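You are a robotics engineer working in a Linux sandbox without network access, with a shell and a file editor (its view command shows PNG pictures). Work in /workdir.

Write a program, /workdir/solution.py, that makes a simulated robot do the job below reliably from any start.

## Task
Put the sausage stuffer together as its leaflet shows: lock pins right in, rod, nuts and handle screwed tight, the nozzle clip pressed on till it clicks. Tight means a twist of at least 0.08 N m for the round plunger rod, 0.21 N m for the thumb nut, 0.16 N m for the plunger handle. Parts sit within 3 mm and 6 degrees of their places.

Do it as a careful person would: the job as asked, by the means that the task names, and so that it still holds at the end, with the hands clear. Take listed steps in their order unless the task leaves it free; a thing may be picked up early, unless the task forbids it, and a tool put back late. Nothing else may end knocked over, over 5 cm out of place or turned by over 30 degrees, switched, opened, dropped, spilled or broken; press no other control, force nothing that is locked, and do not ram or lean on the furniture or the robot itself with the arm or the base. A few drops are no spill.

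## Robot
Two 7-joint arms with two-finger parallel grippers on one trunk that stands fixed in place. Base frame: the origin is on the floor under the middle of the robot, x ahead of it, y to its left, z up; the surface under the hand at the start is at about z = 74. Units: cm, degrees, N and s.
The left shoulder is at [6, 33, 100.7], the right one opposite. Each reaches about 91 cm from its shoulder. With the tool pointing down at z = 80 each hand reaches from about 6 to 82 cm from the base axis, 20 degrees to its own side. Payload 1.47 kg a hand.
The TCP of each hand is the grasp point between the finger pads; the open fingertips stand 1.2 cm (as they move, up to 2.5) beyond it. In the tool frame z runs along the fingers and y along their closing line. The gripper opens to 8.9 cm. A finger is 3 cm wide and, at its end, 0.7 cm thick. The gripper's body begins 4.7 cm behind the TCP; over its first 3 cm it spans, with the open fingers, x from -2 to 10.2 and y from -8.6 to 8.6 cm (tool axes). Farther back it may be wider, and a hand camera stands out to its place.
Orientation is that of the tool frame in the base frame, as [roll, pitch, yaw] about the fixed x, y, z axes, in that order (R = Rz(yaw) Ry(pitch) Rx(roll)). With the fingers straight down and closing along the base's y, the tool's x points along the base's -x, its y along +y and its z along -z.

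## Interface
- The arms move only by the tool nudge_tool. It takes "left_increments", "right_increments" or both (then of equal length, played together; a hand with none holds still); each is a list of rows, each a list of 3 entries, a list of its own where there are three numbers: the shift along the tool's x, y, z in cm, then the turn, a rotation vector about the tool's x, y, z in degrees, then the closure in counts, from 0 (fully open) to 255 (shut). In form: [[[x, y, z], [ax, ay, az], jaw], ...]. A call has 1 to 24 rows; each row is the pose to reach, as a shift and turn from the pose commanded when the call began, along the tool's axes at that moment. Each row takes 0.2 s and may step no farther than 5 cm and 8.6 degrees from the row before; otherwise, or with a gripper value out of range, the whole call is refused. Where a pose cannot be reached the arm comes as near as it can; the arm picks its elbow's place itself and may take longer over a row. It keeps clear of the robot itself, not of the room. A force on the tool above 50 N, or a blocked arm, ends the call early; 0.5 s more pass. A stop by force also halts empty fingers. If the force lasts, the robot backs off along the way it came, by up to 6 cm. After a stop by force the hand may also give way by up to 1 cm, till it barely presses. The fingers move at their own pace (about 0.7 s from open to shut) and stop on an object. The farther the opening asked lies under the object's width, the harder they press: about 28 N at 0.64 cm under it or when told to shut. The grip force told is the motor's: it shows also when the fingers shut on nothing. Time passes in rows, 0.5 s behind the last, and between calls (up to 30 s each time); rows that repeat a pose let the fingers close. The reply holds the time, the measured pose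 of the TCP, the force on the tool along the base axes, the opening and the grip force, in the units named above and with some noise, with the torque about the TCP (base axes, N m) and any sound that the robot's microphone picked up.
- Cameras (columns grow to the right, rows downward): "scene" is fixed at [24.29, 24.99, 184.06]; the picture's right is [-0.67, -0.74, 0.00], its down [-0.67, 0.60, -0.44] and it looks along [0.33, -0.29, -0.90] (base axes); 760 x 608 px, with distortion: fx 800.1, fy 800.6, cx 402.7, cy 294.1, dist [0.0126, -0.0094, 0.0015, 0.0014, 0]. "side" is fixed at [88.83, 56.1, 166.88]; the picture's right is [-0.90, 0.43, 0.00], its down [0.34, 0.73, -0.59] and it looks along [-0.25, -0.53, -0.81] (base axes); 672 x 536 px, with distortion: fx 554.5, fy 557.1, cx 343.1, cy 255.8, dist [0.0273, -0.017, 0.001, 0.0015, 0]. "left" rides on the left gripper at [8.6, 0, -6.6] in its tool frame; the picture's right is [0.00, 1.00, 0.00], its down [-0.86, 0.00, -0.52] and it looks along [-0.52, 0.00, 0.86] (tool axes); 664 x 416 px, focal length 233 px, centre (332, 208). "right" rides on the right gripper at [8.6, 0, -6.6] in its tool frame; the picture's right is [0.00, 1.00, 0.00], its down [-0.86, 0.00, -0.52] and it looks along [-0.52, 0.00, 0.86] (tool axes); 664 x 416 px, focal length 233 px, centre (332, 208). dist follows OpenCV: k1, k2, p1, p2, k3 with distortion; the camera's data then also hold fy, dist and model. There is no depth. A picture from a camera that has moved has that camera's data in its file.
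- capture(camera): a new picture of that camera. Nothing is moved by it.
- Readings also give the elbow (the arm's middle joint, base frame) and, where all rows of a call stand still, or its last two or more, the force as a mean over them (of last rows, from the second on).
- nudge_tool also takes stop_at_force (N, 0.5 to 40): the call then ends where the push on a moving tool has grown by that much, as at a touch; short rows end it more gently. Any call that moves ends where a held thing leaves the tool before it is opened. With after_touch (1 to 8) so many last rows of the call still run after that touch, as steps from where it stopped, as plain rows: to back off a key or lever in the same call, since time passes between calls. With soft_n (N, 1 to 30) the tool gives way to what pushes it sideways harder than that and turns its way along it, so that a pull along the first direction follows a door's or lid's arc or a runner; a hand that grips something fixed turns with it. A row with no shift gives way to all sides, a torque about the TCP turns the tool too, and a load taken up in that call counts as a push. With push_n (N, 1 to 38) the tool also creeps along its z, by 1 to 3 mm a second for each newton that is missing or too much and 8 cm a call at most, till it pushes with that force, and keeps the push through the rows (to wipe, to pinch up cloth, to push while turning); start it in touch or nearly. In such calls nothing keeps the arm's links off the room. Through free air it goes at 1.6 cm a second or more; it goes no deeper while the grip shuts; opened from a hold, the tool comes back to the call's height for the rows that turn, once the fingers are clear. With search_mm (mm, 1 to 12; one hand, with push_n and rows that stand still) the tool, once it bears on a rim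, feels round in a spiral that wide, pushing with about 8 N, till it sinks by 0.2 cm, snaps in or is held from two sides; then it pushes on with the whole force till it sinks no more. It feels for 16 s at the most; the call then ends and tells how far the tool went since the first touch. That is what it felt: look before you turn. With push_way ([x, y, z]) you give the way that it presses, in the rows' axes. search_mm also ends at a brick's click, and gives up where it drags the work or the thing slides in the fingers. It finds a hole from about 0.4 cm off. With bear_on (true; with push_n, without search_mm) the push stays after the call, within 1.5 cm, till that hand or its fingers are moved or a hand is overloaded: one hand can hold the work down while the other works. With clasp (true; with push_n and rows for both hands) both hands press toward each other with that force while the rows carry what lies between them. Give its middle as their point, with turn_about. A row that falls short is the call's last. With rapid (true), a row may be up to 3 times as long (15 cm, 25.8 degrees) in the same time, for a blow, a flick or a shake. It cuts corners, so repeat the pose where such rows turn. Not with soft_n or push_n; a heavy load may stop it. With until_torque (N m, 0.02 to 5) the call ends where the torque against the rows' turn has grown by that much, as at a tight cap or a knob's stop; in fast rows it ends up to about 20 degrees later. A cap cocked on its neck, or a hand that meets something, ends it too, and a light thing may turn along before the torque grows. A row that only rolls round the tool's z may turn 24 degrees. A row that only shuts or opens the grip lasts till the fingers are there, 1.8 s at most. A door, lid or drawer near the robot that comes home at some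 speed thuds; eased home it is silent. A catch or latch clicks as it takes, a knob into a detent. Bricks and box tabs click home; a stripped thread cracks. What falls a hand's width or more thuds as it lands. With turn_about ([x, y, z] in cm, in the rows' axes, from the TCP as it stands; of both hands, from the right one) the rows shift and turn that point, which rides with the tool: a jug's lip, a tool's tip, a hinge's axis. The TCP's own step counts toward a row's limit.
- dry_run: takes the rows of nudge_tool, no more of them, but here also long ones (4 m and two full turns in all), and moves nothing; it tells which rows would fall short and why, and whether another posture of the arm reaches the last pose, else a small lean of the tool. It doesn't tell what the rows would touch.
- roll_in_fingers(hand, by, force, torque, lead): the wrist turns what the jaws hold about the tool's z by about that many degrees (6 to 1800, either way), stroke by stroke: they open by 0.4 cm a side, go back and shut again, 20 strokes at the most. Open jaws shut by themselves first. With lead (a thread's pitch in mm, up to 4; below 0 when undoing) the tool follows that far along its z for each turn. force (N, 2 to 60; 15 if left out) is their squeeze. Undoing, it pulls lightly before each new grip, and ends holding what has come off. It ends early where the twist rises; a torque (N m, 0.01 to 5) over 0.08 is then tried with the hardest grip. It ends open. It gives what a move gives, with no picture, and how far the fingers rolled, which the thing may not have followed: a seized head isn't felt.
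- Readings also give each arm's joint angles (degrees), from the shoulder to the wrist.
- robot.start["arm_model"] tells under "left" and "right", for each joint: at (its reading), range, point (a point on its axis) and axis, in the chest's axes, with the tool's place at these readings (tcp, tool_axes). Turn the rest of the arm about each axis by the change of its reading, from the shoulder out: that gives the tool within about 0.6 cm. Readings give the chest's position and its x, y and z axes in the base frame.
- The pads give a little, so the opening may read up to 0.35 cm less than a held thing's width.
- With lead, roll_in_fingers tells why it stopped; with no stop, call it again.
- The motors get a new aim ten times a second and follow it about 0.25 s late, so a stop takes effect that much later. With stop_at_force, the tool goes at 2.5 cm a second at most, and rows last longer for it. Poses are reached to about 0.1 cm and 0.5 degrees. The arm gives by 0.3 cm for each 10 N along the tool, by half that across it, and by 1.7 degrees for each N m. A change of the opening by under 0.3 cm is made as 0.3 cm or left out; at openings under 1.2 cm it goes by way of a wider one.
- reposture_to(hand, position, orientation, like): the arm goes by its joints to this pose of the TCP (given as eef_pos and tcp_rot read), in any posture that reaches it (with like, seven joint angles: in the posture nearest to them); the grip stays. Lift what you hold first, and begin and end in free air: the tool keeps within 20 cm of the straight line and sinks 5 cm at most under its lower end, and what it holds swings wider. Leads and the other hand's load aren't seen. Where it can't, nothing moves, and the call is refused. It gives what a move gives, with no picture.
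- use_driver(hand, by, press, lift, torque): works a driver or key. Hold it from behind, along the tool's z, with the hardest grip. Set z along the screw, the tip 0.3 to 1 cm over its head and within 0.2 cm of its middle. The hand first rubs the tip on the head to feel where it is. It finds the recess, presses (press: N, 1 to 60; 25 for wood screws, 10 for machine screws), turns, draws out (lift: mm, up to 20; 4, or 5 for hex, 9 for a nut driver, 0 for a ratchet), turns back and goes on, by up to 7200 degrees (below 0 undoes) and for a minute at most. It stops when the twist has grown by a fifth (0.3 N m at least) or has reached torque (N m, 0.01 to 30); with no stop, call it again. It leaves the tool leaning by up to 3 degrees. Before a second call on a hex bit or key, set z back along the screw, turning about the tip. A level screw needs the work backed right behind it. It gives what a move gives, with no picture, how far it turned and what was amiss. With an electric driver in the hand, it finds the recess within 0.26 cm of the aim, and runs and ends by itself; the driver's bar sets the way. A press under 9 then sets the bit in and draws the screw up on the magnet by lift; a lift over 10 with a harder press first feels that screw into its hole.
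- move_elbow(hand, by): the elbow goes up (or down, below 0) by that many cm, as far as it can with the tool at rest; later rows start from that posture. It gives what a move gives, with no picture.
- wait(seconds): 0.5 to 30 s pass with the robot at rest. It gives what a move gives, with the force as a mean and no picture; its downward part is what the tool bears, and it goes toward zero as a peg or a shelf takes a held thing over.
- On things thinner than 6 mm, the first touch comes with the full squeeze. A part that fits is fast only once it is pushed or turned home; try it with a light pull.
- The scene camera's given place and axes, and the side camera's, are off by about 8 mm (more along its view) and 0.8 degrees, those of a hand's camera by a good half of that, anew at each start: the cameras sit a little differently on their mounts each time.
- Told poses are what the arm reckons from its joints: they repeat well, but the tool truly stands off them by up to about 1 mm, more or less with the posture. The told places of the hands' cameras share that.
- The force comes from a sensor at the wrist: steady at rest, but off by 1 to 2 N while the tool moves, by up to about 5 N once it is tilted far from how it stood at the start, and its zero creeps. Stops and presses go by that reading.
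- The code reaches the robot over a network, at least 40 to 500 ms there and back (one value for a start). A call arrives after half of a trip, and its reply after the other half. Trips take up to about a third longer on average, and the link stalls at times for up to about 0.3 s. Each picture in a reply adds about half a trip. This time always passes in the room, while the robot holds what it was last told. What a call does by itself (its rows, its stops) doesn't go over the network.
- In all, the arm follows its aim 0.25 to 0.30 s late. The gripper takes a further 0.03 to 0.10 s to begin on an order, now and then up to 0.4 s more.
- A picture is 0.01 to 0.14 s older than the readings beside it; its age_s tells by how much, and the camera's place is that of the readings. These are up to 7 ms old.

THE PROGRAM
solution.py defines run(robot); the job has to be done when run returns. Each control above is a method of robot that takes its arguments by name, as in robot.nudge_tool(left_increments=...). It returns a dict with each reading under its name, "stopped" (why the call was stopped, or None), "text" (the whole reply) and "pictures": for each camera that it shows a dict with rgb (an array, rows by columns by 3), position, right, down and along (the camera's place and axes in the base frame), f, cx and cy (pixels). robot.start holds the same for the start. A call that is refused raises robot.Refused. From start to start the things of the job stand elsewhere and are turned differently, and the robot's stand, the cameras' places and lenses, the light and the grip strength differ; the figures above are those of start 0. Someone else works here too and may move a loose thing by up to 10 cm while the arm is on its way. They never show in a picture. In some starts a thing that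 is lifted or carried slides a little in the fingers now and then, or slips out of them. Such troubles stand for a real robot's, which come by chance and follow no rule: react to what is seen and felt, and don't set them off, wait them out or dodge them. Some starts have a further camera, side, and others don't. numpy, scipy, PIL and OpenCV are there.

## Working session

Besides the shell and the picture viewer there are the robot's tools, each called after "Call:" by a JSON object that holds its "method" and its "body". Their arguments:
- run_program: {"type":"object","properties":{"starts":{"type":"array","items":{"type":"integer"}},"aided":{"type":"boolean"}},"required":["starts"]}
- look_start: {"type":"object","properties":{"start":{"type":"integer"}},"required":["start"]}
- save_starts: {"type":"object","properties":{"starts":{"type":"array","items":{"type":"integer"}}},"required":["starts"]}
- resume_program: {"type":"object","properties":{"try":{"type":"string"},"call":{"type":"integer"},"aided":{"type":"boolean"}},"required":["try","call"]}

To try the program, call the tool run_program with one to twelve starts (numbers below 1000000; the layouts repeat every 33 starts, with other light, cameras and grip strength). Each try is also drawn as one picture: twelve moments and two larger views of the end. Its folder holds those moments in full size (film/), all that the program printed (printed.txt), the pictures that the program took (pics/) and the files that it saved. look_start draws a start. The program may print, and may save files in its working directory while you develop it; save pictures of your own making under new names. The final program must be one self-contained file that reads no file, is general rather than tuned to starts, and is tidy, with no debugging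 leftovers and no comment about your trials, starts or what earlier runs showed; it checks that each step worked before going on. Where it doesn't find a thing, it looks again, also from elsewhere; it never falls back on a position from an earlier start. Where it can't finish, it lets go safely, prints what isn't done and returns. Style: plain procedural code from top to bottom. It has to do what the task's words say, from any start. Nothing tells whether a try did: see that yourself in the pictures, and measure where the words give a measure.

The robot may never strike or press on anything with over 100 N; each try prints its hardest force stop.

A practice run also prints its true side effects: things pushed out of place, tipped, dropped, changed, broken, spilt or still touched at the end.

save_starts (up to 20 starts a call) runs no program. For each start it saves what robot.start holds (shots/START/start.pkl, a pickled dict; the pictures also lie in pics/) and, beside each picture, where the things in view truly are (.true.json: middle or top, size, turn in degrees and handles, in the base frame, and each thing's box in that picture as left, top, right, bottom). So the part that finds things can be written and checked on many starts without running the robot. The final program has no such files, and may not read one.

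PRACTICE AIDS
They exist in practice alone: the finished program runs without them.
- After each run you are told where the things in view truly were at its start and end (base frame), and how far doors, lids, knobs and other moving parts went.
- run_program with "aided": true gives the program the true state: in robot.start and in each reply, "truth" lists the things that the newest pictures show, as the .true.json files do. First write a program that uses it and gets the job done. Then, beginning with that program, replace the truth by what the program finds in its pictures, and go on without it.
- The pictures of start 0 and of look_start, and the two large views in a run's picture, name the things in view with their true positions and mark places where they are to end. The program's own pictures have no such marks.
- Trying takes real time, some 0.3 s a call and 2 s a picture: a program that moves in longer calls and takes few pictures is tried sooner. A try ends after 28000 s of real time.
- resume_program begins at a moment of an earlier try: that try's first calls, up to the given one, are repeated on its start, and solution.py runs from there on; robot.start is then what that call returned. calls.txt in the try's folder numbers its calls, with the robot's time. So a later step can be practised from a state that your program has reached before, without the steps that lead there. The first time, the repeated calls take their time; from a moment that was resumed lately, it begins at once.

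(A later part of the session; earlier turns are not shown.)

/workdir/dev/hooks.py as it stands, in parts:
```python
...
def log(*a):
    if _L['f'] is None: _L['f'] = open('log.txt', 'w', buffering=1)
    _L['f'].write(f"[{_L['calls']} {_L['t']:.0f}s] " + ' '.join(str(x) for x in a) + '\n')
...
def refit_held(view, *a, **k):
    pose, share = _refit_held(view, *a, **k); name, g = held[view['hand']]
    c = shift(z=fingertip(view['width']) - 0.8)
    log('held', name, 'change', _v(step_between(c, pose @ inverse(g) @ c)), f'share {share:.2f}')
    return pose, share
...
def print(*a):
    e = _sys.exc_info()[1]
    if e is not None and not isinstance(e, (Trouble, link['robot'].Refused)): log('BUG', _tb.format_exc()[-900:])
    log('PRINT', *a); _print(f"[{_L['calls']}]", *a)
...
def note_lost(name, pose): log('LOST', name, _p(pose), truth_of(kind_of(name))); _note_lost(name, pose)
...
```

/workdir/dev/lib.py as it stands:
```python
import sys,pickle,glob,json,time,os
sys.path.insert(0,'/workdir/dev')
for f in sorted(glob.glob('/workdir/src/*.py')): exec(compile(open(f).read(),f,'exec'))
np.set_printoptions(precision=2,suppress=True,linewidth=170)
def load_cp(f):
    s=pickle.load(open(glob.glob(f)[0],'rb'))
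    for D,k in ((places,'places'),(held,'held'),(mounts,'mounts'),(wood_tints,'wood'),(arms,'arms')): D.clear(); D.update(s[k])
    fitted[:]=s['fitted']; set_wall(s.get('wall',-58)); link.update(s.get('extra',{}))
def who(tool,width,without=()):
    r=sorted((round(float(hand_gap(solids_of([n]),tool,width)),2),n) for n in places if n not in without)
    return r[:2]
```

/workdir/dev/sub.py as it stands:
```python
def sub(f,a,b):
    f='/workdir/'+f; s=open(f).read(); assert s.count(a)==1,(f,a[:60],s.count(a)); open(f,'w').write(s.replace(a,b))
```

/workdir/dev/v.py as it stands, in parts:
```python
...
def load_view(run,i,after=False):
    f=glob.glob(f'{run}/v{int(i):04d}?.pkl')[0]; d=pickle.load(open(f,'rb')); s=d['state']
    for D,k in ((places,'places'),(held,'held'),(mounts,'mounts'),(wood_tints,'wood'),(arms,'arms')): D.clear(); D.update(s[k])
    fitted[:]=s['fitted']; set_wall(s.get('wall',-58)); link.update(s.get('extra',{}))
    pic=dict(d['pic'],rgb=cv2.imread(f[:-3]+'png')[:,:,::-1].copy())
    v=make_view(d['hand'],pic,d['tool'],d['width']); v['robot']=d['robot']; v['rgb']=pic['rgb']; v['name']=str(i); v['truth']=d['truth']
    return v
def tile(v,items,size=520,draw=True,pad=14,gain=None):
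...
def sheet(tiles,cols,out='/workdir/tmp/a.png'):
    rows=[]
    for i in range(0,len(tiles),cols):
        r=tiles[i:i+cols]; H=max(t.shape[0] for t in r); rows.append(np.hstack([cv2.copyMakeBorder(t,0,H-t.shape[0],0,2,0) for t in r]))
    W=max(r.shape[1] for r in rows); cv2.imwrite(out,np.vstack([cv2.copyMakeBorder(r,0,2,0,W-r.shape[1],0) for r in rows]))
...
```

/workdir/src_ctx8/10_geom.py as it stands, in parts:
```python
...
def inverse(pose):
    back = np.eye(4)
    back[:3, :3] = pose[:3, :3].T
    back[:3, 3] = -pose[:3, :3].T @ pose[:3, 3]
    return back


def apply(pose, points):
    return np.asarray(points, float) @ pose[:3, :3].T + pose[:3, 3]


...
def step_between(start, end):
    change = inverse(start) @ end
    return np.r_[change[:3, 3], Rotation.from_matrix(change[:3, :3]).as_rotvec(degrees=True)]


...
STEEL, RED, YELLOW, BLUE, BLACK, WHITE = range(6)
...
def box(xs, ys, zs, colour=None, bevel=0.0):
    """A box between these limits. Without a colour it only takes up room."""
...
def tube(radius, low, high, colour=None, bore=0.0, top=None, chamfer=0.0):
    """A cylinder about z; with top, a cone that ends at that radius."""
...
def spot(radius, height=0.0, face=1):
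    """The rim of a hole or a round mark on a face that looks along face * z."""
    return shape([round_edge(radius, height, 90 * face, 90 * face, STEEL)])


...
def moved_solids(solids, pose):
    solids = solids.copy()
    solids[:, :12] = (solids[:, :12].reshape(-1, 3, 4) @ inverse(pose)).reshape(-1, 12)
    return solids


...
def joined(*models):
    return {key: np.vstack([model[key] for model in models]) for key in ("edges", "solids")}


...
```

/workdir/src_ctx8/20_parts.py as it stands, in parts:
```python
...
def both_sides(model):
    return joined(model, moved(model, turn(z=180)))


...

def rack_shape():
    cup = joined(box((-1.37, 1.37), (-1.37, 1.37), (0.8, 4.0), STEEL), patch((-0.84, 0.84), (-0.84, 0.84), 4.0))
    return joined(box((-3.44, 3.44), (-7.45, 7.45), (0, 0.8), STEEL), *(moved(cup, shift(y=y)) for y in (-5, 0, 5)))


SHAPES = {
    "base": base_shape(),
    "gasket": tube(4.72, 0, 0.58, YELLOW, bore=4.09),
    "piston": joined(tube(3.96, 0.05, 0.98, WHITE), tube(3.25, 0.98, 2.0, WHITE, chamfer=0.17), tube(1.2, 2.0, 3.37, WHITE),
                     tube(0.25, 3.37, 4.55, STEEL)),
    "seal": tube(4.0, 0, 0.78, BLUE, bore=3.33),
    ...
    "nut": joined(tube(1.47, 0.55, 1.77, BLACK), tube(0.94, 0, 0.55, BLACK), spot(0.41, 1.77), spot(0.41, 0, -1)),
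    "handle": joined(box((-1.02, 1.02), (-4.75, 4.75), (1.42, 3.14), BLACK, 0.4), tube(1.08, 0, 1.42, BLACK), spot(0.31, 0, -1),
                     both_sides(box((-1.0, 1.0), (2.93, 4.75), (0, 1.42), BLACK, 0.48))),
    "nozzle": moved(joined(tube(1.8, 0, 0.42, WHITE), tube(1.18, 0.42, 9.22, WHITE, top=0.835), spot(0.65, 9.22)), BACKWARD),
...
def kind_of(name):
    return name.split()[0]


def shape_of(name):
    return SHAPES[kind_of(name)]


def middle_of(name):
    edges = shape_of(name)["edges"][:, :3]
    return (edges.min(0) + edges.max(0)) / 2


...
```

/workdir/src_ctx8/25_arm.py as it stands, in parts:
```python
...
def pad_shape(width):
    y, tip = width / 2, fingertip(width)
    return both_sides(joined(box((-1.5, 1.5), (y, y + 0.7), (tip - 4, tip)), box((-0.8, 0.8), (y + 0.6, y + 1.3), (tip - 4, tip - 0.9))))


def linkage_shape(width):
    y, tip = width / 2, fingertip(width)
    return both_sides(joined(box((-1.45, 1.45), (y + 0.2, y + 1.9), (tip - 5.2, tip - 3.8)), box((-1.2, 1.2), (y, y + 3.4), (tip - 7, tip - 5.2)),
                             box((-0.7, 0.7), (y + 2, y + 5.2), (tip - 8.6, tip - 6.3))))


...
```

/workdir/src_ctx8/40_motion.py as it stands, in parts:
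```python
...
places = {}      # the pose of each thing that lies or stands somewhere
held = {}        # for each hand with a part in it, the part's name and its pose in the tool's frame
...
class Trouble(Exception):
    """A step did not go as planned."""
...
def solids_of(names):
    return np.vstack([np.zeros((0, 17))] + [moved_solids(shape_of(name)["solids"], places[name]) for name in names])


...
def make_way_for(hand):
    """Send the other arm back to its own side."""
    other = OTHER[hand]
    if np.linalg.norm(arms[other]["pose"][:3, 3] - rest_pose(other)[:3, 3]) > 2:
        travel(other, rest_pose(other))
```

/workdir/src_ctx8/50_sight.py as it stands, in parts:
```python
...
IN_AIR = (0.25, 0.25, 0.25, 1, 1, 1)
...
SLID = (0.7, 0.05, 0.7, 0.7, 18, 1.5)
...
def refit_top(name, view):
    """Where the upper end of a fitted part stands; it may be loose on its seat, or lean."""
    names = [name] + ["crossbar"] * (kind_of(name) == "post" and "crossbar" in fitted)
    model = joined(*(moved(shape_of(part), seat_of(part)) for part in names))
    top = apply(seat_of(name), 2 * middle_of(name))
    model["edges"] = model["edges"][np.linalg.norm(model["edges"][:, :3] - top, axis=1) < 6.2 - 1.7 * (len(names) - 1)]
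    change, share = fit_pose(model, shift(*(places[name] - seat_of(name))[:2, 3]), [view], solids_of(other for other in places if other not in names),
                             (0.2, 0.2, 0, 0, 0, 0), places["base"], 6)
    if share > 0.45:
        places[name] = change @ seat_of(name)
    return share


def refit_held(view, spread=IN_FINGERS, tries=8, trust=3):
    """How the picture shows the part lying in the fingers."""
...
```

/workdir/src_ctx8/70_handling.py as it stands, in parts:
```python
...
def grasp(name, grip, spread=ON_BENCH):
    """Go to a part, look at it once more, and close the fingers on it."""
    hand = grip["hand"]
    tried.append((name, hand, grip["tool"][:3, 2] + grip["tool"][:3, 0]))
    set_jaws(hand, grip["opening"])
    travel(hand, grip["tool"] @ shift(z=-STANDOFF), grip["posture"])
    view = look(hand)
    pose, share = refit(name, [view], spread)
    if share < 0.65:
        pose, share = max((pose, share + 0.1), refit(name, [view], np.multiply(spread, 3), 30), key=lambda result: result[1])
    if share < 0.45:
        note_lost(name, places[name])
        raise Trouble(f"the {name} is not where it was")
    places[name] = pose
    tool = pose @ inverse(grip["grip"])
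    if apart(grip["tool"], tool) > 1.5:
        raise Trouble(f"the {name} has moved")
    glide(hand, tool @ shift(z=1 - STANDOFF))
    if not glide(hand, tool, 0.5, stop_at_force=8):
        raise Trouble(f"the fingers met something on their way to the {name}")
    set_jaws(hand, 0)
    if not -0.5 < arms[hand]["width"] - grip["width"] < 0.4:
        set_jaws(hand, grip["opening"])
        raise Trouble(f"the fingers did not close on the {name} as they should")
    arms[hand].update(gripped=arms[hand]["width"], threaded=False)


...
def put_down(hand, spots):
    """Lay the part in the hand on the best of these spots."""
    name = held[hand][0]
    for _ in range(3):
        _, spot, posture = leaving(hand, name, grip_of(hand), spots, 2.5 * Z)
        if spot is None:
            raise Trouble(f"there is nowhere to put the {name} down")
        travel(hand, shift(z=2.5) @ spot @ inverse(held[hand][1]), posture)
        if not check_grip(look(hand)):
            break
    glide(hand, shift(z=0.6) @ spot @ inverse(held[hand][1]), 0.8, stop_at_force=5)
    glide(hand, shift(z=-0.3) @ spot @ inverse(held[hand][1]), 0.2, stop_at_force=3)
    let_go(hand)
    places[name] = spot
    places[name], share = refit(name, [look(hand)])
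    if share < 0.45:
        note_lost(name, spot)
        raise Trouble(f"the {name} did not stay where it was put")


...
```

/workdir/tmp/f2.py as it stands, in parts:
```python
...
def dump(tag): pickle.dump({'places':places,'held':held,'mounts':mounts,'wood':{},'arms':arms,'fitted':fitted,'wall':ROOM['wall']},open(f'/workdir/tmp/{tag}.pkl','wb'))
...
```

View /workdir/tmp/a.png

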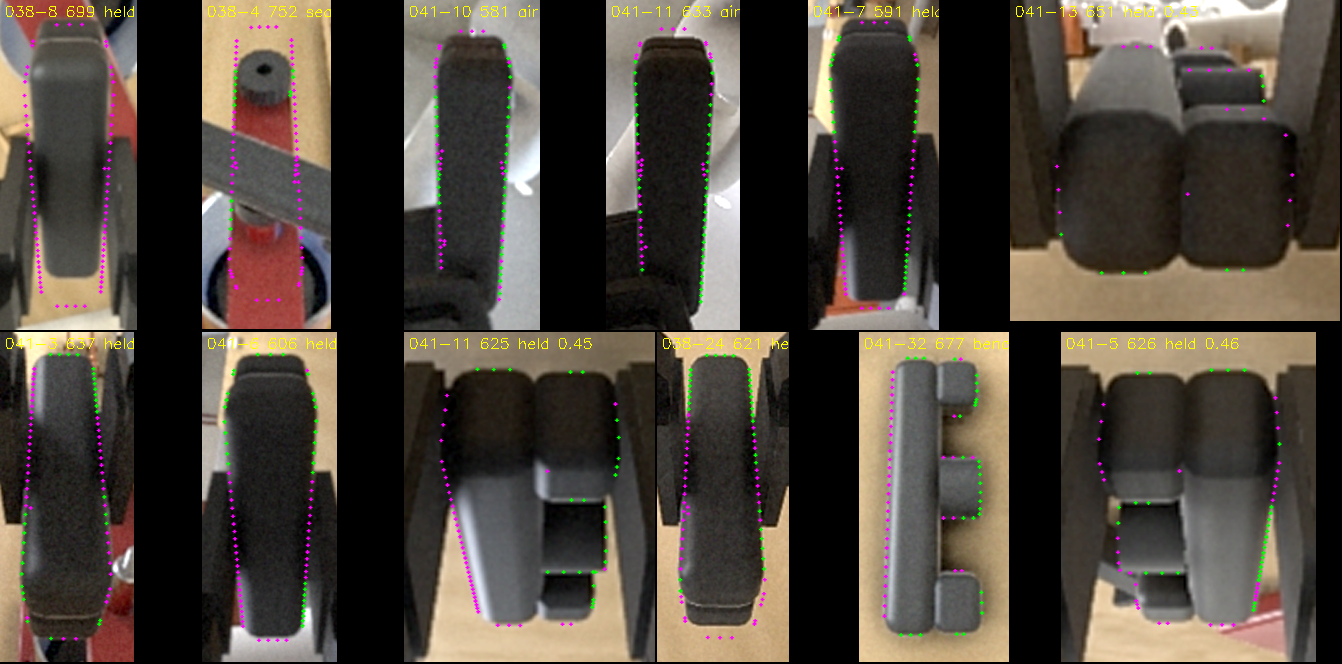

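```bash
cd /workdir && cat > tmp/e.py <<'EOF'
exec(open('dev/sub.py').read())
sub('src/20_parts.py','''def rack_shape():''','''def handle_shape():
    """A bar on a hub and two feet. The edges where these meet are black on black, and so are left out."""
    model = joined(box((-1.02, 1.02), (-4.75, 4.75), (1.42, 3.14), BLACK, 0.4), tube(1.08, 0, 1.42, BLACK), spot(0.31, 0, -1),
                   both_sides(box((-1.0, 1.0), (2.87, 4.75), (0, 1.42), BLACK, 0.48)))
    edges = model["edges"]
    return dict(model, edges=edges[(abs(edges[:, 2] - 1.42) > 0.55) | (abs(edges[:, 5]) > 0.5)])


def rack_shape():''')
sub('src/20_parts.py','''joined(box((-1.02, 1.02), (-4.75, 4.75), (1.42, 3.14), BLACK, 0.4), tube(1.08, 0, 1.42, BLACK), spot(0.31, 0, -1),
                     both_sides(box((-1.0, 1.0), (2.93, 4.75), (0, 1.42), BLACK, 0.48))),''','handle_shape(),')
sub('src/70_handling.py','''    if share < 0.45:
        note_lost(name, places[name])
        raise Trouble(f"the {name} is not where it was")
    places[name] = pose
    tool = pose @ inverse(grip["grip"])''','''    if share > 0.45:
        places[name] = pose
    elif spread != IN_AIR:
        note_lost(name, places[name])
        raise Trouble(f"the {name} is not where it was")
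    tool = places[name] @ inverse(grip["grip"])''')
sub('src/70_handling.py','''    name = held[hand][0]
    for _ in range(3):
        _, spot''','''    name = held[hand][0]
    make_way_for(hand)
    for _ in range(3):
        _, spot''')
EOF
python3 tmp/e.py; cat > dev/m.sh <<'EOF'
#!/bin/bash
# like l.sh without planner lines
W=${W:-200} /workdir/dev/l.sh "$@" | grep -v "] grip \|judged" | sed -E 's/ T( -?[0-9.]+){3}//; s/STOP row ([0-9]+) \([a-z ]+\): /STOP\1 /; s/; the commanded.*//; s/nudge //; s/ [0-9]+s\]/]/'
EOF
chmod +x dev/m.sh; dev/m.sh 041_start5 400 436; echo; dev/m.sh 041_start32 358 396
```

```text
[400] l 1r j156  48.55 15.12 80.66 | -179.8 25.0 -176.1 F 0.2 -0.1 -0.1 w 3.48 0.1
[403] refit pin 2 37.20 23.18 74.85 | -0.0 0.0 -116.3 moved 0.12 -0.03 -0.00 share 0.87
[404] l 1r j156  38.81 26.43 78.74 | 180.0 -60.0 -116.4 F 0.5 -0.5 -0.5 w 3.48 0.0
[405] l 8r j156 {'saf': 8} 37.29 23.26 76.67 | -180.0 -60.0 -116.5 F 0.6 -0.2 -0.7 w 3.48 0.0
[406] l 1r j255  37.25 23.23 76.72 | 179.9 -60.0 -116.4 F 0.4 -0.4 -0.6 w 1.88 28.1
[407] l 4r j255 {'saf': 12} 37.24 23.26 78.70 | 179.9 -60.0 -116.4 F 0.3 -0.5 -1.2 w 1.88 28.0
[408] held pin 2 change -0.01 0.00 -0.00 -0.01 -0.13 0.01 share 0.67
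[408] held pin 2 change 0.04 0.00 -0.00 -0.16 -2.07 0.38 share 0.75
[412] REFUSED reposture_to it found no way there; nothing moved
[413] REFUSED reposture_to it found no way there; nothing moved
[419] held pin 2 change -0.05 0.00 -0.01 -0.03 -0.35 0.03 share 0.47
[419] held pin 2 change -0.52 0.07 0.42 0.06 3.35 -0.53 share 0.71
[419] PRINT Trouble: the pin 2 has slid in the fingers.
[419] RECOVER (False,) held ['pin 2'] lost []
[420] l 1r j255 {'saf': 12} 49.75 -1.27 79.43 | 179.9 -60.3 3.7 F 0.4 0.3 -0.3 w 1.84 28.0
[422] held pin 2 change -0.01 0.00 0.00 0.02 0.05 -0.08 share 0.71
[422] held pin 2 change -0.01 0.01 0.01 0.10 0.08 -0.27 share 0.71
[422] machine moved -0.01 -0.02 -0.03 0.00 0.00 -0.12 share 0.92
[423] l 2r j255 {'saf': 5} 51.20 -1.16 80.13 | -179.6 -56.8 2.8 F 0.3 0.2 -0.2 w 1.84 28.1
[424] held pin 2 change 0.00 0.00 0.00 0.00 -0.03 -0.07 share 0.69
[424] held pin 2 change 0.54 0.03 -0.75 0.08 12.26 -0.67 share 0.73
[424] machine moved 0.01 0.00 -0.01 0.00 0.00 -0.05 share 0.88
[425] l 1r j255 {'saf': 5} 51.18 -1.16 80.13 | -179.6 -56.8 2.8 F 0.2 0.3 -0.3 w 1.84 27.8
[425] lined up pin 2 err -2.27 -0.04 -0.04 -0.31 -0.04 -0.06 [('lock pin', [56.4, 15.5, 77.6], -86.0, 93, [76.4, 78.7]), ('lock pin', [53.7, -1.0, 78.1], -88.0, 86, [77.0, 79.3])]
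[426] l 16r j255 {'saf': 4} 51.98 -1.04 80.14 | -178.7 -56.8 2.1 F -0.3 0.4 -0.2 w 1.84 28.0  STOP9 force as was asked
[427] l 2r j255 {'push_n': 8, 'search_mm': 3, 'push_way': [0.5473276032723524, -0.010349726111599887, 0.8368544544098203]} 53.34 -1.08 80.13 | -178.6 -55.7 2.0 F -0.4 0.3 -1.5 T -0.03 0.03 
[427] inserted pin 2 -0.16 -0.07 -0.05 0.27 1.05 -0.03
[428] l 1r j186  53.35 -1.09 80.14 | -178.5 -55.7 1.9 F 0.2 0.2 0.0 w 2.44 0.0
[429] l 7r j186  49.19 -1.41 82.98 | -178.6 -55.7 2.0 F 0.2 0.2 0.2 w 2.44 0.1
[430] l 1r j186  49.22 -1.37 82.98 | -178.6 -55.7 2.0 F 0.4 0.3 0.2 w 2.44 0.0
[431] r 1r j255  34.02 -27.04 103.98 | 179.9 -0.1 0.1 F -0.7 0.2 -0.6 w 0.0 22.9
[436] r 18r j255 {'saf': 8} 51.46 -1.16 79.27 | 179.9 25.0 -176.5 F -1.7 -0.2 2.2 w 0.0 21.9  STOP12 force as was asked

[358] l 1r j156  55.09 9.81 94.60 | 179.7 33.6 -176.9 F -0.6 -0.1 0.1 w 3.45 0.1
[363] refit pin 1 54.73 17.11 74.80 | 0.0 -0.0 -6.1 moved -0.03 -0.10 -0.00 share 0.92
[364] l 1r j156  51.15 17.53 78.74 | -179.8 -59.7 -6.2 F -0.4 0.1 0.4 w 3.45 0.0
[365] l 8r j156 {'saf': 8} 54.55 17.19 76.71 | -179.8 -59.7 -6.2 F -0.6 0.2 0.2 w 3.45 0.1
[366] l 1r j255  54.60 17.20 76.70 | -179.8 -59.8 -6.2 F -0.5 0.2 0.5 w 1.89 27.8
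[367] l 4r j255 {'saf': 12} 54.57 17.19 78.73 | -179.8 -59.7 -6.2 F -0.6 0.2 -0.2 w 1.89 27.5
[368] held pin 1 change -0.00 -0.00 0.00 0.00 -0.14 -0.00 share 0.77
[368] held pin 1 change -0.42 -0.02 0.40 0.00 2.50 -0.00 share 0.73
[372] held pin 1 change -0.01 -0.00 0.00 0.03 -0.12 -0.01 share 0.60
[372] held pin 1 change 0.10 -0.07 -0.20 0.10 13.90 0.29 share 0.76
[372] PRINT Trouble: the pin 1 has slid in the fingers.
[372] RECOVER (False,) held ['pin 1'] lost []
[373] l 1r j255 {'saf': 12} 49.84 9.47 79.44 | 179.9 -60.0 3.6 F -0.7 0.0 -0.4 w 1.89 27.9
[375] held pin 1 change -0.01 -0.01 -0.00 0.01 -0.02 -0.01 share 0.74
[375] held pin 1 change 0.15 -0.03 -0.13 0.15 -1.40 -0.33 share 0.74
[375] machine moved 0.04 0.01 0.03 0.00 0.00 0.02 share 0.78
[376] l 2r j255 {'saf': 5} 51.75 9.53 79.66 | 179.7 -46.3 3.9 F -0.6 0.0 -0.5 w 1.89 28.0
[377] held pin 1 change 0.01 -0.00 0.00 0.01 -0.00 -0.03 share 0.66
[377] held pin 1 change 0.29 -0.03 -0.27 0.06 0.53 -0.13 share 0.74
[377] machine moved 0.07 0.04 -0.04 0.00 0.00 0.03 share 0.77
[378] l 1r j255 {'saf': 5} 51.72 9.50 79.55 | 179.7 -46.3 3.9 F -0.6 -0.1 -0.4 w 1.89 27.7
[378] lined up pin 1 err -2.34 -0.02 -0.06 0.06 -0.03 0.05 [('lock pin', [48.1, 21.0, 74.8], 162.0, 90, [74.0, 75.6]), ('lock pin', [53.8, 9.6, 77.2], -84.0, 76, [75.7, 78.8])]
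[379] l 16r j255 {'saf': 4} 52.63 9.65 79.49 | 179.7 -46.1 3.8 F -1.5 -0.3 -0.3 w 1.89 28.1  STOP9 force as was asked
[380] l 2r j255 {'push_n': 8, 'search_mm': 3, 'push_way': [0.6933945620621582, 0.0008051901041720831, 0.7205576541620539]} 53.22 10.20 79.90 | 176.5 -44.3 6.2 F -10.3 -1.0 1.1 T -0.04 0.29 
[381] l 2r j255 {'push_n': 8, 'search_mm': 5, 'push_way': [0.7149202534472247, 0.0037713421813038873, 0.6991958296422437]} 53.81 10.69 81.03 | 171.5 -43.8 9.9 F -7.6 1.0 -1.0
[381] inserted pin 1 -0.25 0.82 1.43 -5.86 2.12 0.24
[382] l 1r j189  53.81 10.67 81.08 | 171.4 -43.8 9.9 F -0.5 -0.1 0.0 w 2.37 0.1
[383] l 7r j189  50.59 10.79 84.81 | 170.8 -44.4 10.3 F -0.4 0.0 0.0 w 2.37 0.1
[384] l 1r j189  50.35 10.77 84.63 | 171.2 -44.0 10.0 F -0.4 -0.3 -0.2 w 2.37 0.0
[385] l 1r j255  50.33 10.79 84.62 | 171.3 -44.0 10.0 F -0.4 -0.1 0.0 w 0.0 19.7
[390] l 18r j255 {'saf': 8} 53.44 9.73 79.16 | -180.0 25.1 -176.2 F -0.5 -0.2 0.4 w 0.0 20.2
[391] l 5r j255  49.86 9.51 80.61 | -180.0 25.1 -176.3 F -0.4 0.0 0.1 w 0.0 20.0
[391] pressed, short -0.55
[391] CHECKPOINT pin 2
[392] l 1r j156  49.90 9.53 80.60 | -180.0 25.1 -176.2 F -0.5 -0.1 0.2 w 3.48 0.0
```

```bash
cd /workdir && dev/m.sh 041_start5 436 444; dev/m.sh 041_start3 338 380 | grep -v "machine\|^\[[0-9]*\] [lr] " ; cat > tmp/p.py <<'EOF'
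exec(open('/workdir/dev/v.py').read().split("if __name__")[0])
T=[]
for run,i in eval(sys.argv[1]):
    v=load_view(f'runs/041_start{run}',i); name,g0=held[v['hand']]
    o=np.vstack([solids_of(places),moved_solids(joined(pad_shape(v['width']),linkage_shape(v['width']))['solids'],v['tool'])])
    g,s=refit_held(v); f,s2=refit_held(v,SLID,40,1)
    print(run,i,round(s,2),round(s2,2),step_between(g0,f).round(2),[(t['centre'],t['tilt']) for t in v['truth'] if kind_of(name) in t['name']], apply(v['tool']@g,middle_of(name)).round(2), apply(v['tool']@f,middle_of(name)).round(2))
    for p,n in ((g,'near'),(f,'far')):
        v['name']=f'{run} {i} {n}'; T.append(tile(v,[(shape_of(name),v['tool']@p,o)],300,pad=25))
sheet(T,6)
EOF
python3 tmp/p.py "[(5,408),(5,419),(5,424),(32,368),(32,372),(3,349)]"
```

```text
[436] r 18r j255 {'saf': 8} 51.46 -1.16 79.27 | 179.9 25.0 -176.5 F -1.7 -0.2 2.2 w 0.0 21.9  STOP12 force as was asked
[437] r 3r j255  49.53 -1.33 80.42 | 179.9 25.0 -176.5 F -0.7 0.0 -0.6 w 0.0 22.5
[437] pressed, short 1.09
[439] r 19r j255 {'saf': 14} 52.62 -1.00 79.80 | 179.9 24.6 -176.3 F -0.7 0.1 1.1 w 0.0 23.3  STOP19 force as was asked
[440] r 5r j255  49.53 -1.34 80.77 | -180.0 25.1 -176.1 F -0.6 0.2 -0.2 w 0.0 22.2
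[440] pressed, short -0.08
[440] CHECKPOINT crossbar
[441] r 1r j111  49.51 -1.31 80.79 | -180.0 25.0 -176.5 F -0.5 0.4 -0.3 w 5.0 0.0
[443] refit crossbar 36.71 -13.22 74.03 | -0.0 -0.0 156.3 moved -0.01 0.03 0.01 share 0.97
[444] r 1r j111  37.18 -12.17 80.77 | 180.0 15.0 66.5 F -0.7 0.2 -0.3 w 5.0 0.1
[338] held pin 1 change 0.01 0.00 0.00 -0.01 -0.04 -0.00 share 0.78
[338] held pin 1 change 0.05 0.01 0.01 -0.09 -2.21 0.05 share 0.83
[342] REFUSED reposture_to it found no way there; nothing moved
[347] held pin 1 change -0.04 -0.01 -0.01 0.07 -0.21 -0.05 share 0.60
[347] held pin 1 change -0.51 -0.05 0.44 0.06 2.91 0.26 share 0.70
[349] held pin 1 change 0.01 -0.00 0.00 0.03 0.02 -0.02 share 0.48
[349] held pin 1 change -0.05 -0.05 -0.01 -0.02 11.31 0.41 share 0.67
[349] PRINT Trouble: the pin 1 has slid in the fingers.
[349] RECOVER (False,) held ['pin 1'] lost []
[352] held pin 1 change -0.02 -0.00 -0.00 -0.01 -0.06 0.04 share 0.68
[352] held pin 1 change -0.38 -0.02 0.39 -0.14 -7.08 0.39 share 0.73
[354] held pin 1 change 0.01 -0.00 0.00 0.01 0.04 -0.00 share 0.65
[354] held pin 1 change -0.37 -0.02 0.40 -0.06 -7.05 0.16 share 0.71
[355] lined up pin 1 err -2.34 -0.00 -0.00 -0.05 0.04 -0.06 [('lock pin', [55.1, 8.1, 77.5], -87.0, 79, [76.0, 78.9]), ('lock pin', [45.0, 12.1, 74.8], 152.0, 90, [74.0, 75.6])]
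[358] PRINT Trouble: the pin 1 did not go in.
[358] RECOVER (True,) held ['pin 1'] lost []
[362] REFUSED reposture_to it found no way there; nothing moved
[363] REFUSED reposture_to it found no way there; nothing moved
[368] held pin 1 change -0.04 -0.00 -0.01 0.00 -0.04 0.00 share 0.28
[368] held pin 1 change -0.23 0.05 0.34 -0.38 -23.73 0.05 share 0.75
[368] PRINT Trouble: there is nowhere to put the pin 1 down.
[368] RECOVER (False,) held ['pin 1'] lost []
[371] REFUSED reposture_to it found no way there; nothing moved
[374] held pin 1 change 0.01 0.00 -0.00 -0.03 0.21 -0.02 share 0.82
[376] held pin 1 change 0.01 -0.00 -0.01 0.02 0.02 0.04 share 0.80
[376] held pin 1 change 0.63 0.01 -0.84 0.06 10.04 -0.31 share 0.87
[377] lined up pin 1 err -2.34 0.01 -0.05 0.18 -0.16 0.05 [('lock pin', [55.2, 8.1, 77.8], -89.0, 90, [76.6, 79.0]), ('lock pin', [45.0, 12.1, 74.8], 152.0, 90, [74.0, 75.6])]
[379] inserted pin 1 1.41 -0.06 -0.13 0.91 0.04 0.24
5 408 0.67 0.75 [-0.02  0.01  0.08  0.25  2.07 -0.33] [([56.4, 15.5, 77.6], 93), ([36.1, 21.0, 76.8], 90)] [36.09 20.97 76.82] [36.1  20.98 76.82]
5 419 0.47 0.71 [ 0.16 -0.08 -0.74 -0.43 -3.35  0.32] [([56.4, 15.5, 77.6], 93), ([52.5, -1.2, 77.6], 90)] [52.39 -1.15 77.54] [52.59 -1.2  77.  ]
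5 424 0.69 0.73 [  0.06  -0.06   0.62  -0.6  -12.26   0.33] [([56.4, 15.5, 77.6], 93), ([53.7, -1.0, 78.1], 86)] [53.78 -1.08 77.5 ] [53.78 -1.12 78.65]
32 368 0.77 0.73 [ 0.18  0.02 -0.63 -0.   -2.5   0.  ] [([48.1, 21.0, 74.8], 90), ([57.2, 16.9, 76.8], 90)] [57.19 16.92 76.82] [57.37 16.92 76.3 ]
32 372 0.6 0.76 [  0.17   0.08  -0.1    0.3  -13.9   -0.06] [([48.1, 21.0, 74.8], 90), ([52.6, 9.5, 77.5], 90)] [52.65  9.62 77.56] [52.75  9.7  78.07]
3 349 0.48 0.67 [  0.2    0.06  -0.29   0.33 -11.31  -0.22] [([55.4, 8.1, 77.5], 90), ([45.0, 12.1, 74.8], 90)] [55.34  8.16 77.59] [55.48  8.21 77.79]
```

View /workdir/tmp/a.png

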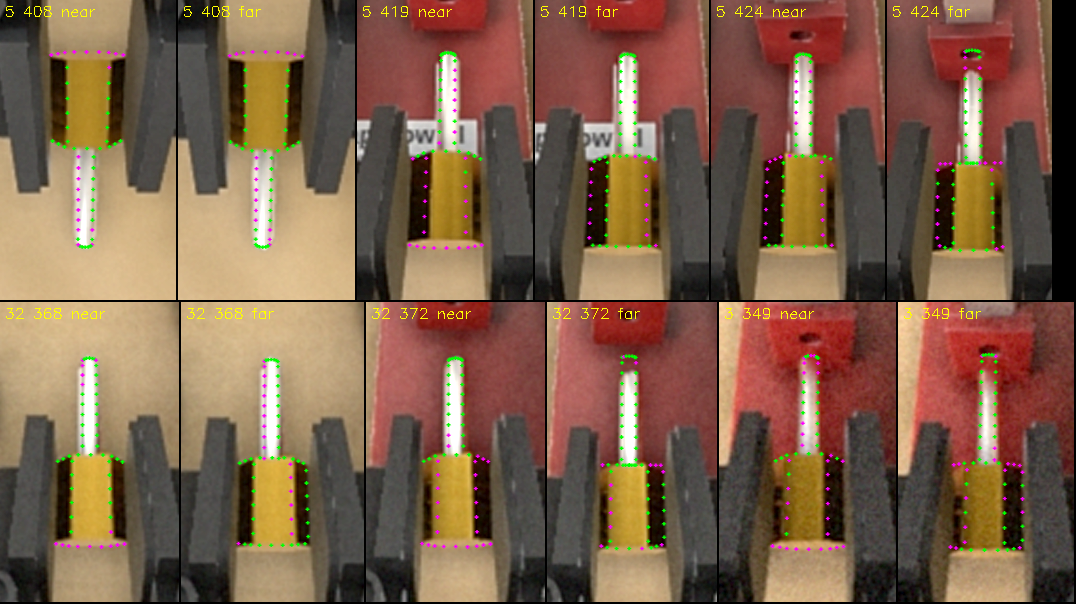

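```bash
cd /workdir && cat dev/truthpose.py | head -40; cat > tmp/p2.py <<'EOF'
exec(open('/workdir/dev/v.py').read().split("if __name__")[0])
import re
from multiprocessing import Pool
cases=[]
for f in sorted(glob.glob('runs/041_*/log.txt')+glob.glob('runs/038_*/log.txt')):
    run=f[:-8]; L={}
    for l in open(f):
        m=re.match(r'\[(\d+) \d+s\] held (.*) change (.*) share (.*)',l)
        if m: L.setdefault((int(m[1]),m[2]),[]).append((m[3],float(m[4])))
    for (i,n),x in L.items():
        if len(x)>1 and x[1][1]>x[0][1]+0.09 and not (run.endswith('041_start1') and i>650): cases.append((run,i,n))
def job(c):
    run,i,n=c; v=load_view(run,i)
    g,s=refit_held(v); f,s2=refit_held(v,SLID,40,1)
    C=[np.array(t['centre']) for t in v['truth'] or [] if kind_of(n) in t['name']]
    e=[min([np.linalg.norm(apply(v['tool']@p,middle_of(n))-c) for c in C],default=-1) for p in (g,f)]
    d=step_between(g,f)
    return f"{run[5:8]}-{run[14:]} {i} {n}: {s:.2f}->{s2:.2f} err {e[0]:.2f}->{e[1]:.2f} rot {np.linalg.norm(d[3:]):.0f} {'ACC' if s2>s+0.13 else ''} {'BAD' if e[1]>e[0]+0.1 else 'good' if e[1]<e[0]-0.1 else ''}"
if __name__=='__main__':
    with Pool(2) as p: print('\n'.join(sorted(p.map(job,cases),key=lambda s:s.split()[2])))
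EOF
time OMP_NUM_THREADS=1 python3 tmp/p2.py
```

```text
NAMES={'stuffer base':'base','yellow gasket':'gasket','white piston':'piston','blue seal':'seal','steel barrel':'barrel','square post':'post','lock pin':'pin','red crossbar':'crossbar','white nozzle':'nozzle','thumb nut':'nut','round plunger rod':'rod','plunger handle':'handle','nozzle clip':'clip'}
def truth_poses(T,flip=False):
    P={}; cnt={}
    for t in sorted(T,key=lambda t:-t['centre'][1]):
        if t['name'] not in NAMES: continue
        k=NAMES[t['name']]; n=k
        if k in('post','pin','nut'): cnt[k]=cnt.get(k,0)+1; n=f'{k} {cnt[k]}'
        R=turn(z=t['yaw']+90)
        if k in('handle','clip') and t['tilt']>45: R=R@turn(y=-90 if flip else 90)
        if k=='crossbar' or k=='post': R=turn(z=wrapped(t['yaw']+90,180))
        mid=np.array([0,0,3.7]) if k=='base' else middle_of(k)
        P[n]=shift(*t['centre'])@R@shift(*-mid)
        if k in('base','piston','barrel','nut','crossbar') and t['foot_top_z'][0]<74.1: P[n][2,3]=BENCH
    return P
def truth_fixtures(P):
    g,s=P['gasket'][:3,3],P['seal'][:3,3]; m=(g*1.06+s*0.94)/2
    F={'rails':shift(m[0],m[1],BENCH)@turn(z=heading(g-s)-90)}
    if 'rod' in P: F['rack']=shift(*P['rod'][:2,3],BENCH)@turn(z=heading(P['post 1'][:3,0]))
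    if 'nozzle' in P: F['cradle']=shift(z=-2.8)@P['nozzle']
    b=P['base'][:3,3]
    F['leaflet']=shift(b[0]+10.5,b[1],BENCH)
    return F
041-12 777 clip: 0.75->0.86 err 0.14->0.17 rot 5  
041-12 786 clip: 0.75->0.90 err 0.11->0.09 rot 5 ACC 
041-32 847 clip: 0.56->0.93 err 0.17->0.54 rot 14 ACC BAD
041-5 780 clip: 0.54->0.78 err 0.14->0.56 rot 21 ACC BAD
041-5 787 clip: 0.35->0.82 err 0.41->0.16 rot 25 ACC good
041-5 809 clip: 0.53->0.93 err 0.20->0.68 rot 22 ACC BAD
041-5 827 clip: 0.36->0.81 err 0.98->0.77 rot 6 ACC good
041-5 832 clip: 0.51->0.89 err 0.83->1.18 rot 4 ACC BAD
041-5 878 clip: 0.59->0.83 err 0.11->0.13 rot 4 ACC 
041-7 732 clip: 0.69->0.92 err 0.05->0.59 rot 17 ACC BAD
041-7 741 clip: 0.68->0.78 err 0.56->0.26 rot 17  good
041-13 476 crossbar: 0.77->0.98 err 1.01->0.14 rot 0 ACC good
038-15 866 handle: 0.11->0.73 err 1.18->0.13 rot 3 ACC good
038-24 696 handle: 0.42->0.53 err 0.22->0.11 rot 1  good
038-8 699 handle: 0.01->0.67 err 1.09->0.05 rot 1 ACC good
038-8 707 handle: 0.26->0.50 err 0.69->0.24 rot 2 ACC good
038-8 713 handle: 0.30->0.51 err 0.69->0.22 rot 3 ACC good
041-1 439 pin 1: 0.63->0.82 err 0.44->0.16 rot 1 ACC good
041-10 366 pin 2: 0.76->0.86 err 0.11->0.23 rot 2  BAD
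041-11 430 pin 2: 0.69->0.78 err 0.12->0.58 rot 16  BAD
041-3 347 pin 1: 0.60->0.70 err 0.06->0.57 rot 3  BAD
041-3 349 pin 1: 0.48->0.67 err 0.13->0.32 rot 11 ACC BAD
041-3 368 pin 1: 0.28->0.75 err 0.56->0.26 rot 24 ACC good
041-32 45 pin 2: 0.64->0.75 err 0.06->0.25 rot 5  BAD
041-32 372 pin 1: 0.60->0.76 err 0.14->0.62 rot 14 ACC BAD
041-32 459 pin 2: 0.64->0.83 err 0.10->0.47 rot 4 ACC BAD
041-5 44 pin 1: 0.72->0.81 err 0.10->0.29 rot 5  BAD
041-5 419 pin 2: 0.47->0.71 err 0.14->0.61 rot 4 ACC BAD
041-7 379 pin 2: 0.42->0.68 err 0.20->0.44 rot 5 ACC BAD
041-9 58 pin 2: 0.59->0.71 err 0.10->0.15 rot 3  
041-10 106 piston: 0.64->0.85 err 0.56->0.18 rot 1 ACC good
041-32 110 piston: 0.49->0.78 err 0.73->0.12 rot 1 ACC good
041-5 316 post 1: 0.13->0.88 err 3.47->1.86 rot 8 ACC good
041-5 319 post 1: 0.20->0.90 err 1.99->0.90 rot 6 ACC good
041-6 292 post 1: 0.72->0.82 err 0.08->0.14 rot 5  
041-9 291 post 1: 0.72->0.81 err 0.03->1.42 rot 0  BAD
041-9 301 post 1: 0.66->0.82 err 0.39->0.41 rot 1 ACC 
038-15 223 rod: 0.77->0.87 err 0.07->0.73 rot 4  BAD
038-15 252 rod: 0.70->0.91 err 0.82->0.04 rot 0 ACC good
038-24 159 rod: 0.55->0.79 err 0.46->1.01 rot 13 ACC BAD
038-4 171 rod: 0.55->0.80 err 0.24->0.83 rot 12 ACC BAD
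041-1 176 rod: 0.61->0.85 err 0.12->0.80 rot 3 ACC BAD
041-10 140 rod: 0.65->0.88 err 0.13->0.72 rot 4 ACC BAD
041-11 198 rod: 0.59->0.82 err 0.37->0.77 rot 3 ACC BAD
041-12 143 rod: 0.69->0.87 err 0.09->0.77 rot 3 ACC BAD
041-13 204 rod: 0.57->0.77 err 0.12->0.42 rot 5 ACC BAD
041-13 209 rod: 0.61->0.87 err 0.32->0.40 rot 4 ACC 
041-15 226 rod: 0.62->0.83 err 0.04->0.76 rot 2 ACC BAD
041-3 159 rod: 0.53->0.77 err 0.10->1.79 rot 7 ACC BAD
041-3 162 rod: 0.34->0.75 err 1.71->0.70 rot 11 ACC good
041-32 207 rod: 0.71->0.82 err 0.24->0.56 rot 3  BAD
041-5 191 rod: 0.75->0.86 err 0.11->0.64 rot 2  BAD
041-7 178 rod: 0.66->0.88 err 0.26->0.66 rot 2 ACC BAD
real	0m26.184s
user	0m47.829s
sys	0m0.721s
```

```bash
cd /workdir && sed -i 's/,300,pad=25/,330,pad=14/' tmp/p.py && python3 tmp/p.py "[(10,140),(12,143),(3,159),(32,847),(7,732),(5,809)]"
```

```text
10 140 0.65 0.88 [ 0.07  0.1  -0.54 -4.02 -0.43  0.08] [([66.9, 28.6, 85.7], 1)] [66.8  28.52 85.72] [66.7  29.01 85.15]
12 143 0.69 0.87 [-0.02  0.3  -0.47 -3.13  0.25 -0.02] [([70.3, 29.3, 85.7], 1)] [70.24 29.34 85.64] [70.26 28.79 85.12]
3 159 0.53 0.77 [ 0.21  2.17 -0.71  7.26 -1.01 -0.29] [([72.5, 22.0, 85.7], 1)] [72.51 22.1  85.71] [72.57 23.59 84.89]
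32 847 0.56 0.93 [  0.33   0.    -0.25  -0.13 -14.08   0.14] [([48.3, 21.0, 76.7], 90)] [48.13 21.02 76.7 ] [47.92 21.02 76.32]
7 732 0.69 0.92 [  0.46   0.    -0.38   0.13 -16.76  -0.14] [([61.9, 31.6, 76.7], 90)] [61.87 31.63 76.72] [62.1  31.87 76.22]
5 809 0.53 0.93 [  0.46   0.01  -0.26  -0.09 -21.87   0.06] [([42.2, -6.0, 76.7], 90)] [42.01 -5.97 76.69] [41.83 -5.9  76.13]
```

View /workdir/tmp/a.png

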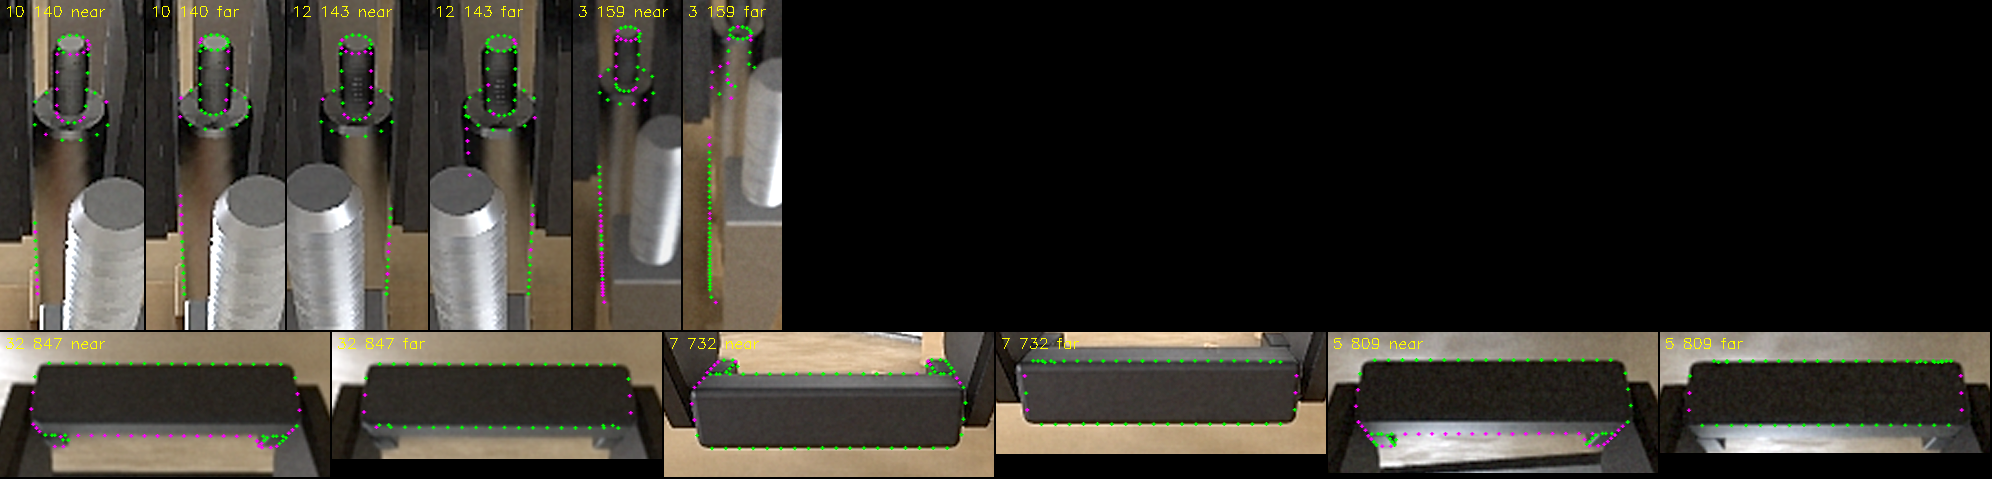

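```bash
cd /workdir && cat > tmp/p3.py <<'EOF'
exec(open('/workdir/dev/v.py').read().split("if __name__")[0])
import re
from multiprocessing import Pool
cases=[]
for f in sorted(glob.glob('runs/041_*/log.txt')+glob.glob('runs/038_*/log.txt')):
    run=f[:-8]; L={}
    for l in open(f):
        m=re.match(r'\[(\d+) \d+s\] held (.*) change (.*) share (.*)',l)
        if m: L.setdefault((int(m[1]),m[2]),[]).append((m[3],float(m[4])))
    for (i,n),x in L.items():
        if len(x)>1 and x[1][1]>x[0][1]+0.03 and not (run.endswith('041_start1') and i>650): cases.append((run,i,n))
PIN=SHAPES['pin']; e=PIN['edges']; PIN2=dict(PIN,edges=e[(abs(e[:,3])<0.5)|(e[:,0]>2)])
def job(c):
    run,i,n=c; v=load_view(run,i); out={}
    C=[np.array(t['centre']) for t in v['truth'] or [] if kind_of(n) in t['name']]
    for tag in ('','2')[:1+(kind_of(n)=='pin')]:
        SHAPES['pin']=PIN2 if tag else PIN
        for k,a in (('n',()),('t',((0.7,0.02,0.7,0.2,1,0.3),20,1)),('f',(SLID,30,1))):
            g,s=refit_held(v,*a); p=apply(v['tool']@g,middle_of(n))
            out[k+tag]=(round(s,2),round(min([np.linalg.norm(p-c) for c in C],default=-1),2))
    return (run[5:8]+'-'+run[14:],i,n,out)
if __name__=='__main__':
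    print(len(cases))
    with Pool(2) as p: R=p.map(job,cases)
    pickle.dump(R,open('tmp/p3.pkl','wb'))
    for r in sorted(R,key=lambda r:r[2]):
        o=r[3]
        if max(x[1] for k,x in o.items() if k[0]=='n')>0.35 or any(o['t'+t][0]>o['n'+t][0]+0.1 for t in ('','2') if 't'+t in o): print(*r[:3],' '.join(f'{k}:{x[0]:.2f}/{x[1]:.2f}' for k,x in o.items()))
EOF
time OMP_NUM_THREADS=1 python3 tmp/p3.py
```

```text
144
041-5 787 clip n:0.35/0.41 t:0.50/1.20 f:0.82/0.16
041-5 812 clip n:0.67/0.73 t:0.71/0.61 f:0.70/0.63
041-5 827 clip n:0.36/0.98 t:0.80/1.08 f:0.81/0.77
041-5 832 clip n:0.51/0.83 t:0.83/1.24 f:0.89/1.18
041-5 878 clip n:0.59/0.11 t:0.80/0.20 f:0.83/0.13
041-7 741 clip n:0.68/0.56 t:0.66/0.41 f:0.78/0.26
041-13 416 crossbar n:0.54/6.01 t:0.58/7.08 f:0.58/7.07
041-13 419 crossbar n:0.53/5.85 t:0.59/7.93 f:0.59/7.93
041-13 421 crossbar n:0.42/5.81 t:0.45/7.35 f:0.45/6.86
041-13 429 crossbar n:0.51/5.80 t:0.56/6.84 f:0.56/6.83
041-13 476 crossbar n:0.77/1.01 t:0.98/0.14 f:0.98/0.14
038-15 866 handle n:0.11/1.18 t:0.67/0.17 f:0.73/0.13
038-24 696 handle n:0.42/0.22 t:0.54/0.07 f:0.53/0.11
038-8 699 handle n:0.01/1.09 t:0.67/0.07 f:0.67/0.05
038-8 707 handle n:0.26/0.69 t:0.41/0.36 f:0.50/0.24
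038-8 713 handle n:0.30/0.69 t:0.42/0.25 f:0.51/0.22
041-1 439 pin 1 n:0.63/0.44 t:0.79/0.10 f:0.82/0.16 n2:0.60/0.44 t2:0.85/0.09 f2:0.87/0.15
041-12 374 pin 1 n:0.79/0.15 t:0.81/0.21 f:0.87/0.55 n2:0.73/0.15 t2:0.86/0.50 f2:0.89/0.56
041-3 338 pin 1 n:0.78/0.07 t:0.78/0.16 f:0.83/0.08 n2:0.72/0.07 t2:0.84/0.67 f2:0.86/0.45
041-3 368 pin 1 n:0.28/0.56 t:0.44/0.43 f:0.75/0.26 n2:0.19/0.56 t2:0.39/1.74 f2:0.80/0.27
041-32 372 pin 1 n:0.60/0.14 t:0.71/0.51 f:0.76/0.62 n2:0.71/0.14 t2:0.83/0.38 f2:0.81/0.54
041-32 377 pin 1 n:0.66/0.54 t:0.73/0.86 f:0.74/0.91 n2:0.67/0.54 t2:0.73/0.89 f2:0.82/0.48
041-12 413 pin 2 n:0.76/0.10 t:0.79/0.44 f:0.83/0.58 n2:0.74/0.10 t2:0.92/0.63 f2:0.91/0.63
041-3 408 pin 2 n:0.64/0.13 t:0.62/0.26 f:0.73/0.55 n2:0.57/0.14 t2:0.69/0.73 f2:0.79/0.53
041-32 402 pin 2 n:0.73/0.11 t:0.73/0.41 f:0.81/0.65 n2:0.69/0.11 t2:0.83/0.68 f2:0.87/0.72
041-5 408 pin 2 n:0.67/0.04 t:0.67/0.04 f:0.75/0.03 n2:0.59/0.04 t2:0.70/0.53 f2:0.78/0.56
041-5 424 pin 2 n:0.69/0.61 t:0.69/0.63 f:0.73/0.57 n2:0.84/0.61 t2:0.84/0.62 f2:0.79/0.15
041-6 388 pin 2 n:0.67/0.17 t:0.67/0.21 f:0.74/0.38 n2:0.67/0.17 t2:0.82/0.55 f2:0.83/0.44
041-6 401 pin 2 n:0.65/0.15 t:0.68/1.06 f:0.72/0.90 n2:0.56/0.16 t2:0.70/0.45 f2:0.82/0.48
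041-7 379 pin 2 n:0.42/0.20 t:0.55/0.26 f:0.68/0.44 n2:0.43/0.20 t2:0.53/0.17 f2:0.76/0.45
041-10 106 piston n:0.64/0.56 t:0.85/0.17 f:0.85/0.18
041-32 110 piston n:0.49/0.73 t:0.78/0.13 f:0.78/0.12
041-5 316 post 1 n:0.13/3.47 t:0.28/2.76 f:0.88/1.86
041-5 319 post 1 n:0.20/1.99 t:0.31/0.54 f:0.90/0.90
041-9 301 post 1 n:0.66/0.39 t:0.84/0.84 f:0.82/0.41
038-15 252 rod n:0.70/0.82 t:0.90/0.05 f:0.91/0.04
038-2 159 rod n:0.71/0.42 t:0.72/0.43 f:0.76/0.45
038-21 125 rod n:0.53/0.24 t:0.65/0.18 f:0.75/0.72
038-24 159 rod n:0.55/0.46 t:0.65/0.34 f:0.79/1.01
038-4 171 rod n:0.55/0.24 t:0.70/0.22 f:0.74/0.59
038-4 174 rod n:0.61/0.84 t:0.69/0.12 f:0.80/0.41
041-1 176 rod n:0.61/0.12 t:0.80/0.75 f:0.85/0.80
041-10 140 rod n:0.65/0.13 t:0.76/0.85 f:0.88/0.72
041-11 198 rod n:0.59/0.37 t:0.79/0.75 f:0.82/0.77
041-11 201 rod n:0.78/0.82 t:0.81/0.99 f:0.82/1.01
041-13 204 rod n:0.57/0.12 t:0.71/0.54 f:0.77/0.42
041-13 209 rod n:0.61/0.32 t:0.79/0.58 f:0.87/0.40
041-15 226 rod n:0.62/0.04 t:0.76/0.75 f:0.82/0.78
041-3 162 rod n:0.34/1.71 t:0.47/0.68 f:0.75/0.70
041-5 191 rod n:0.75/0.11 t:0.86/0.72 f:0.86/0.64
041-7 178 rod n:0.66/0.26 t:0.80/0.79 f:0.88/0.66
real	1m35.006s
user	3m4.557s
sys	0m1.459s
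```

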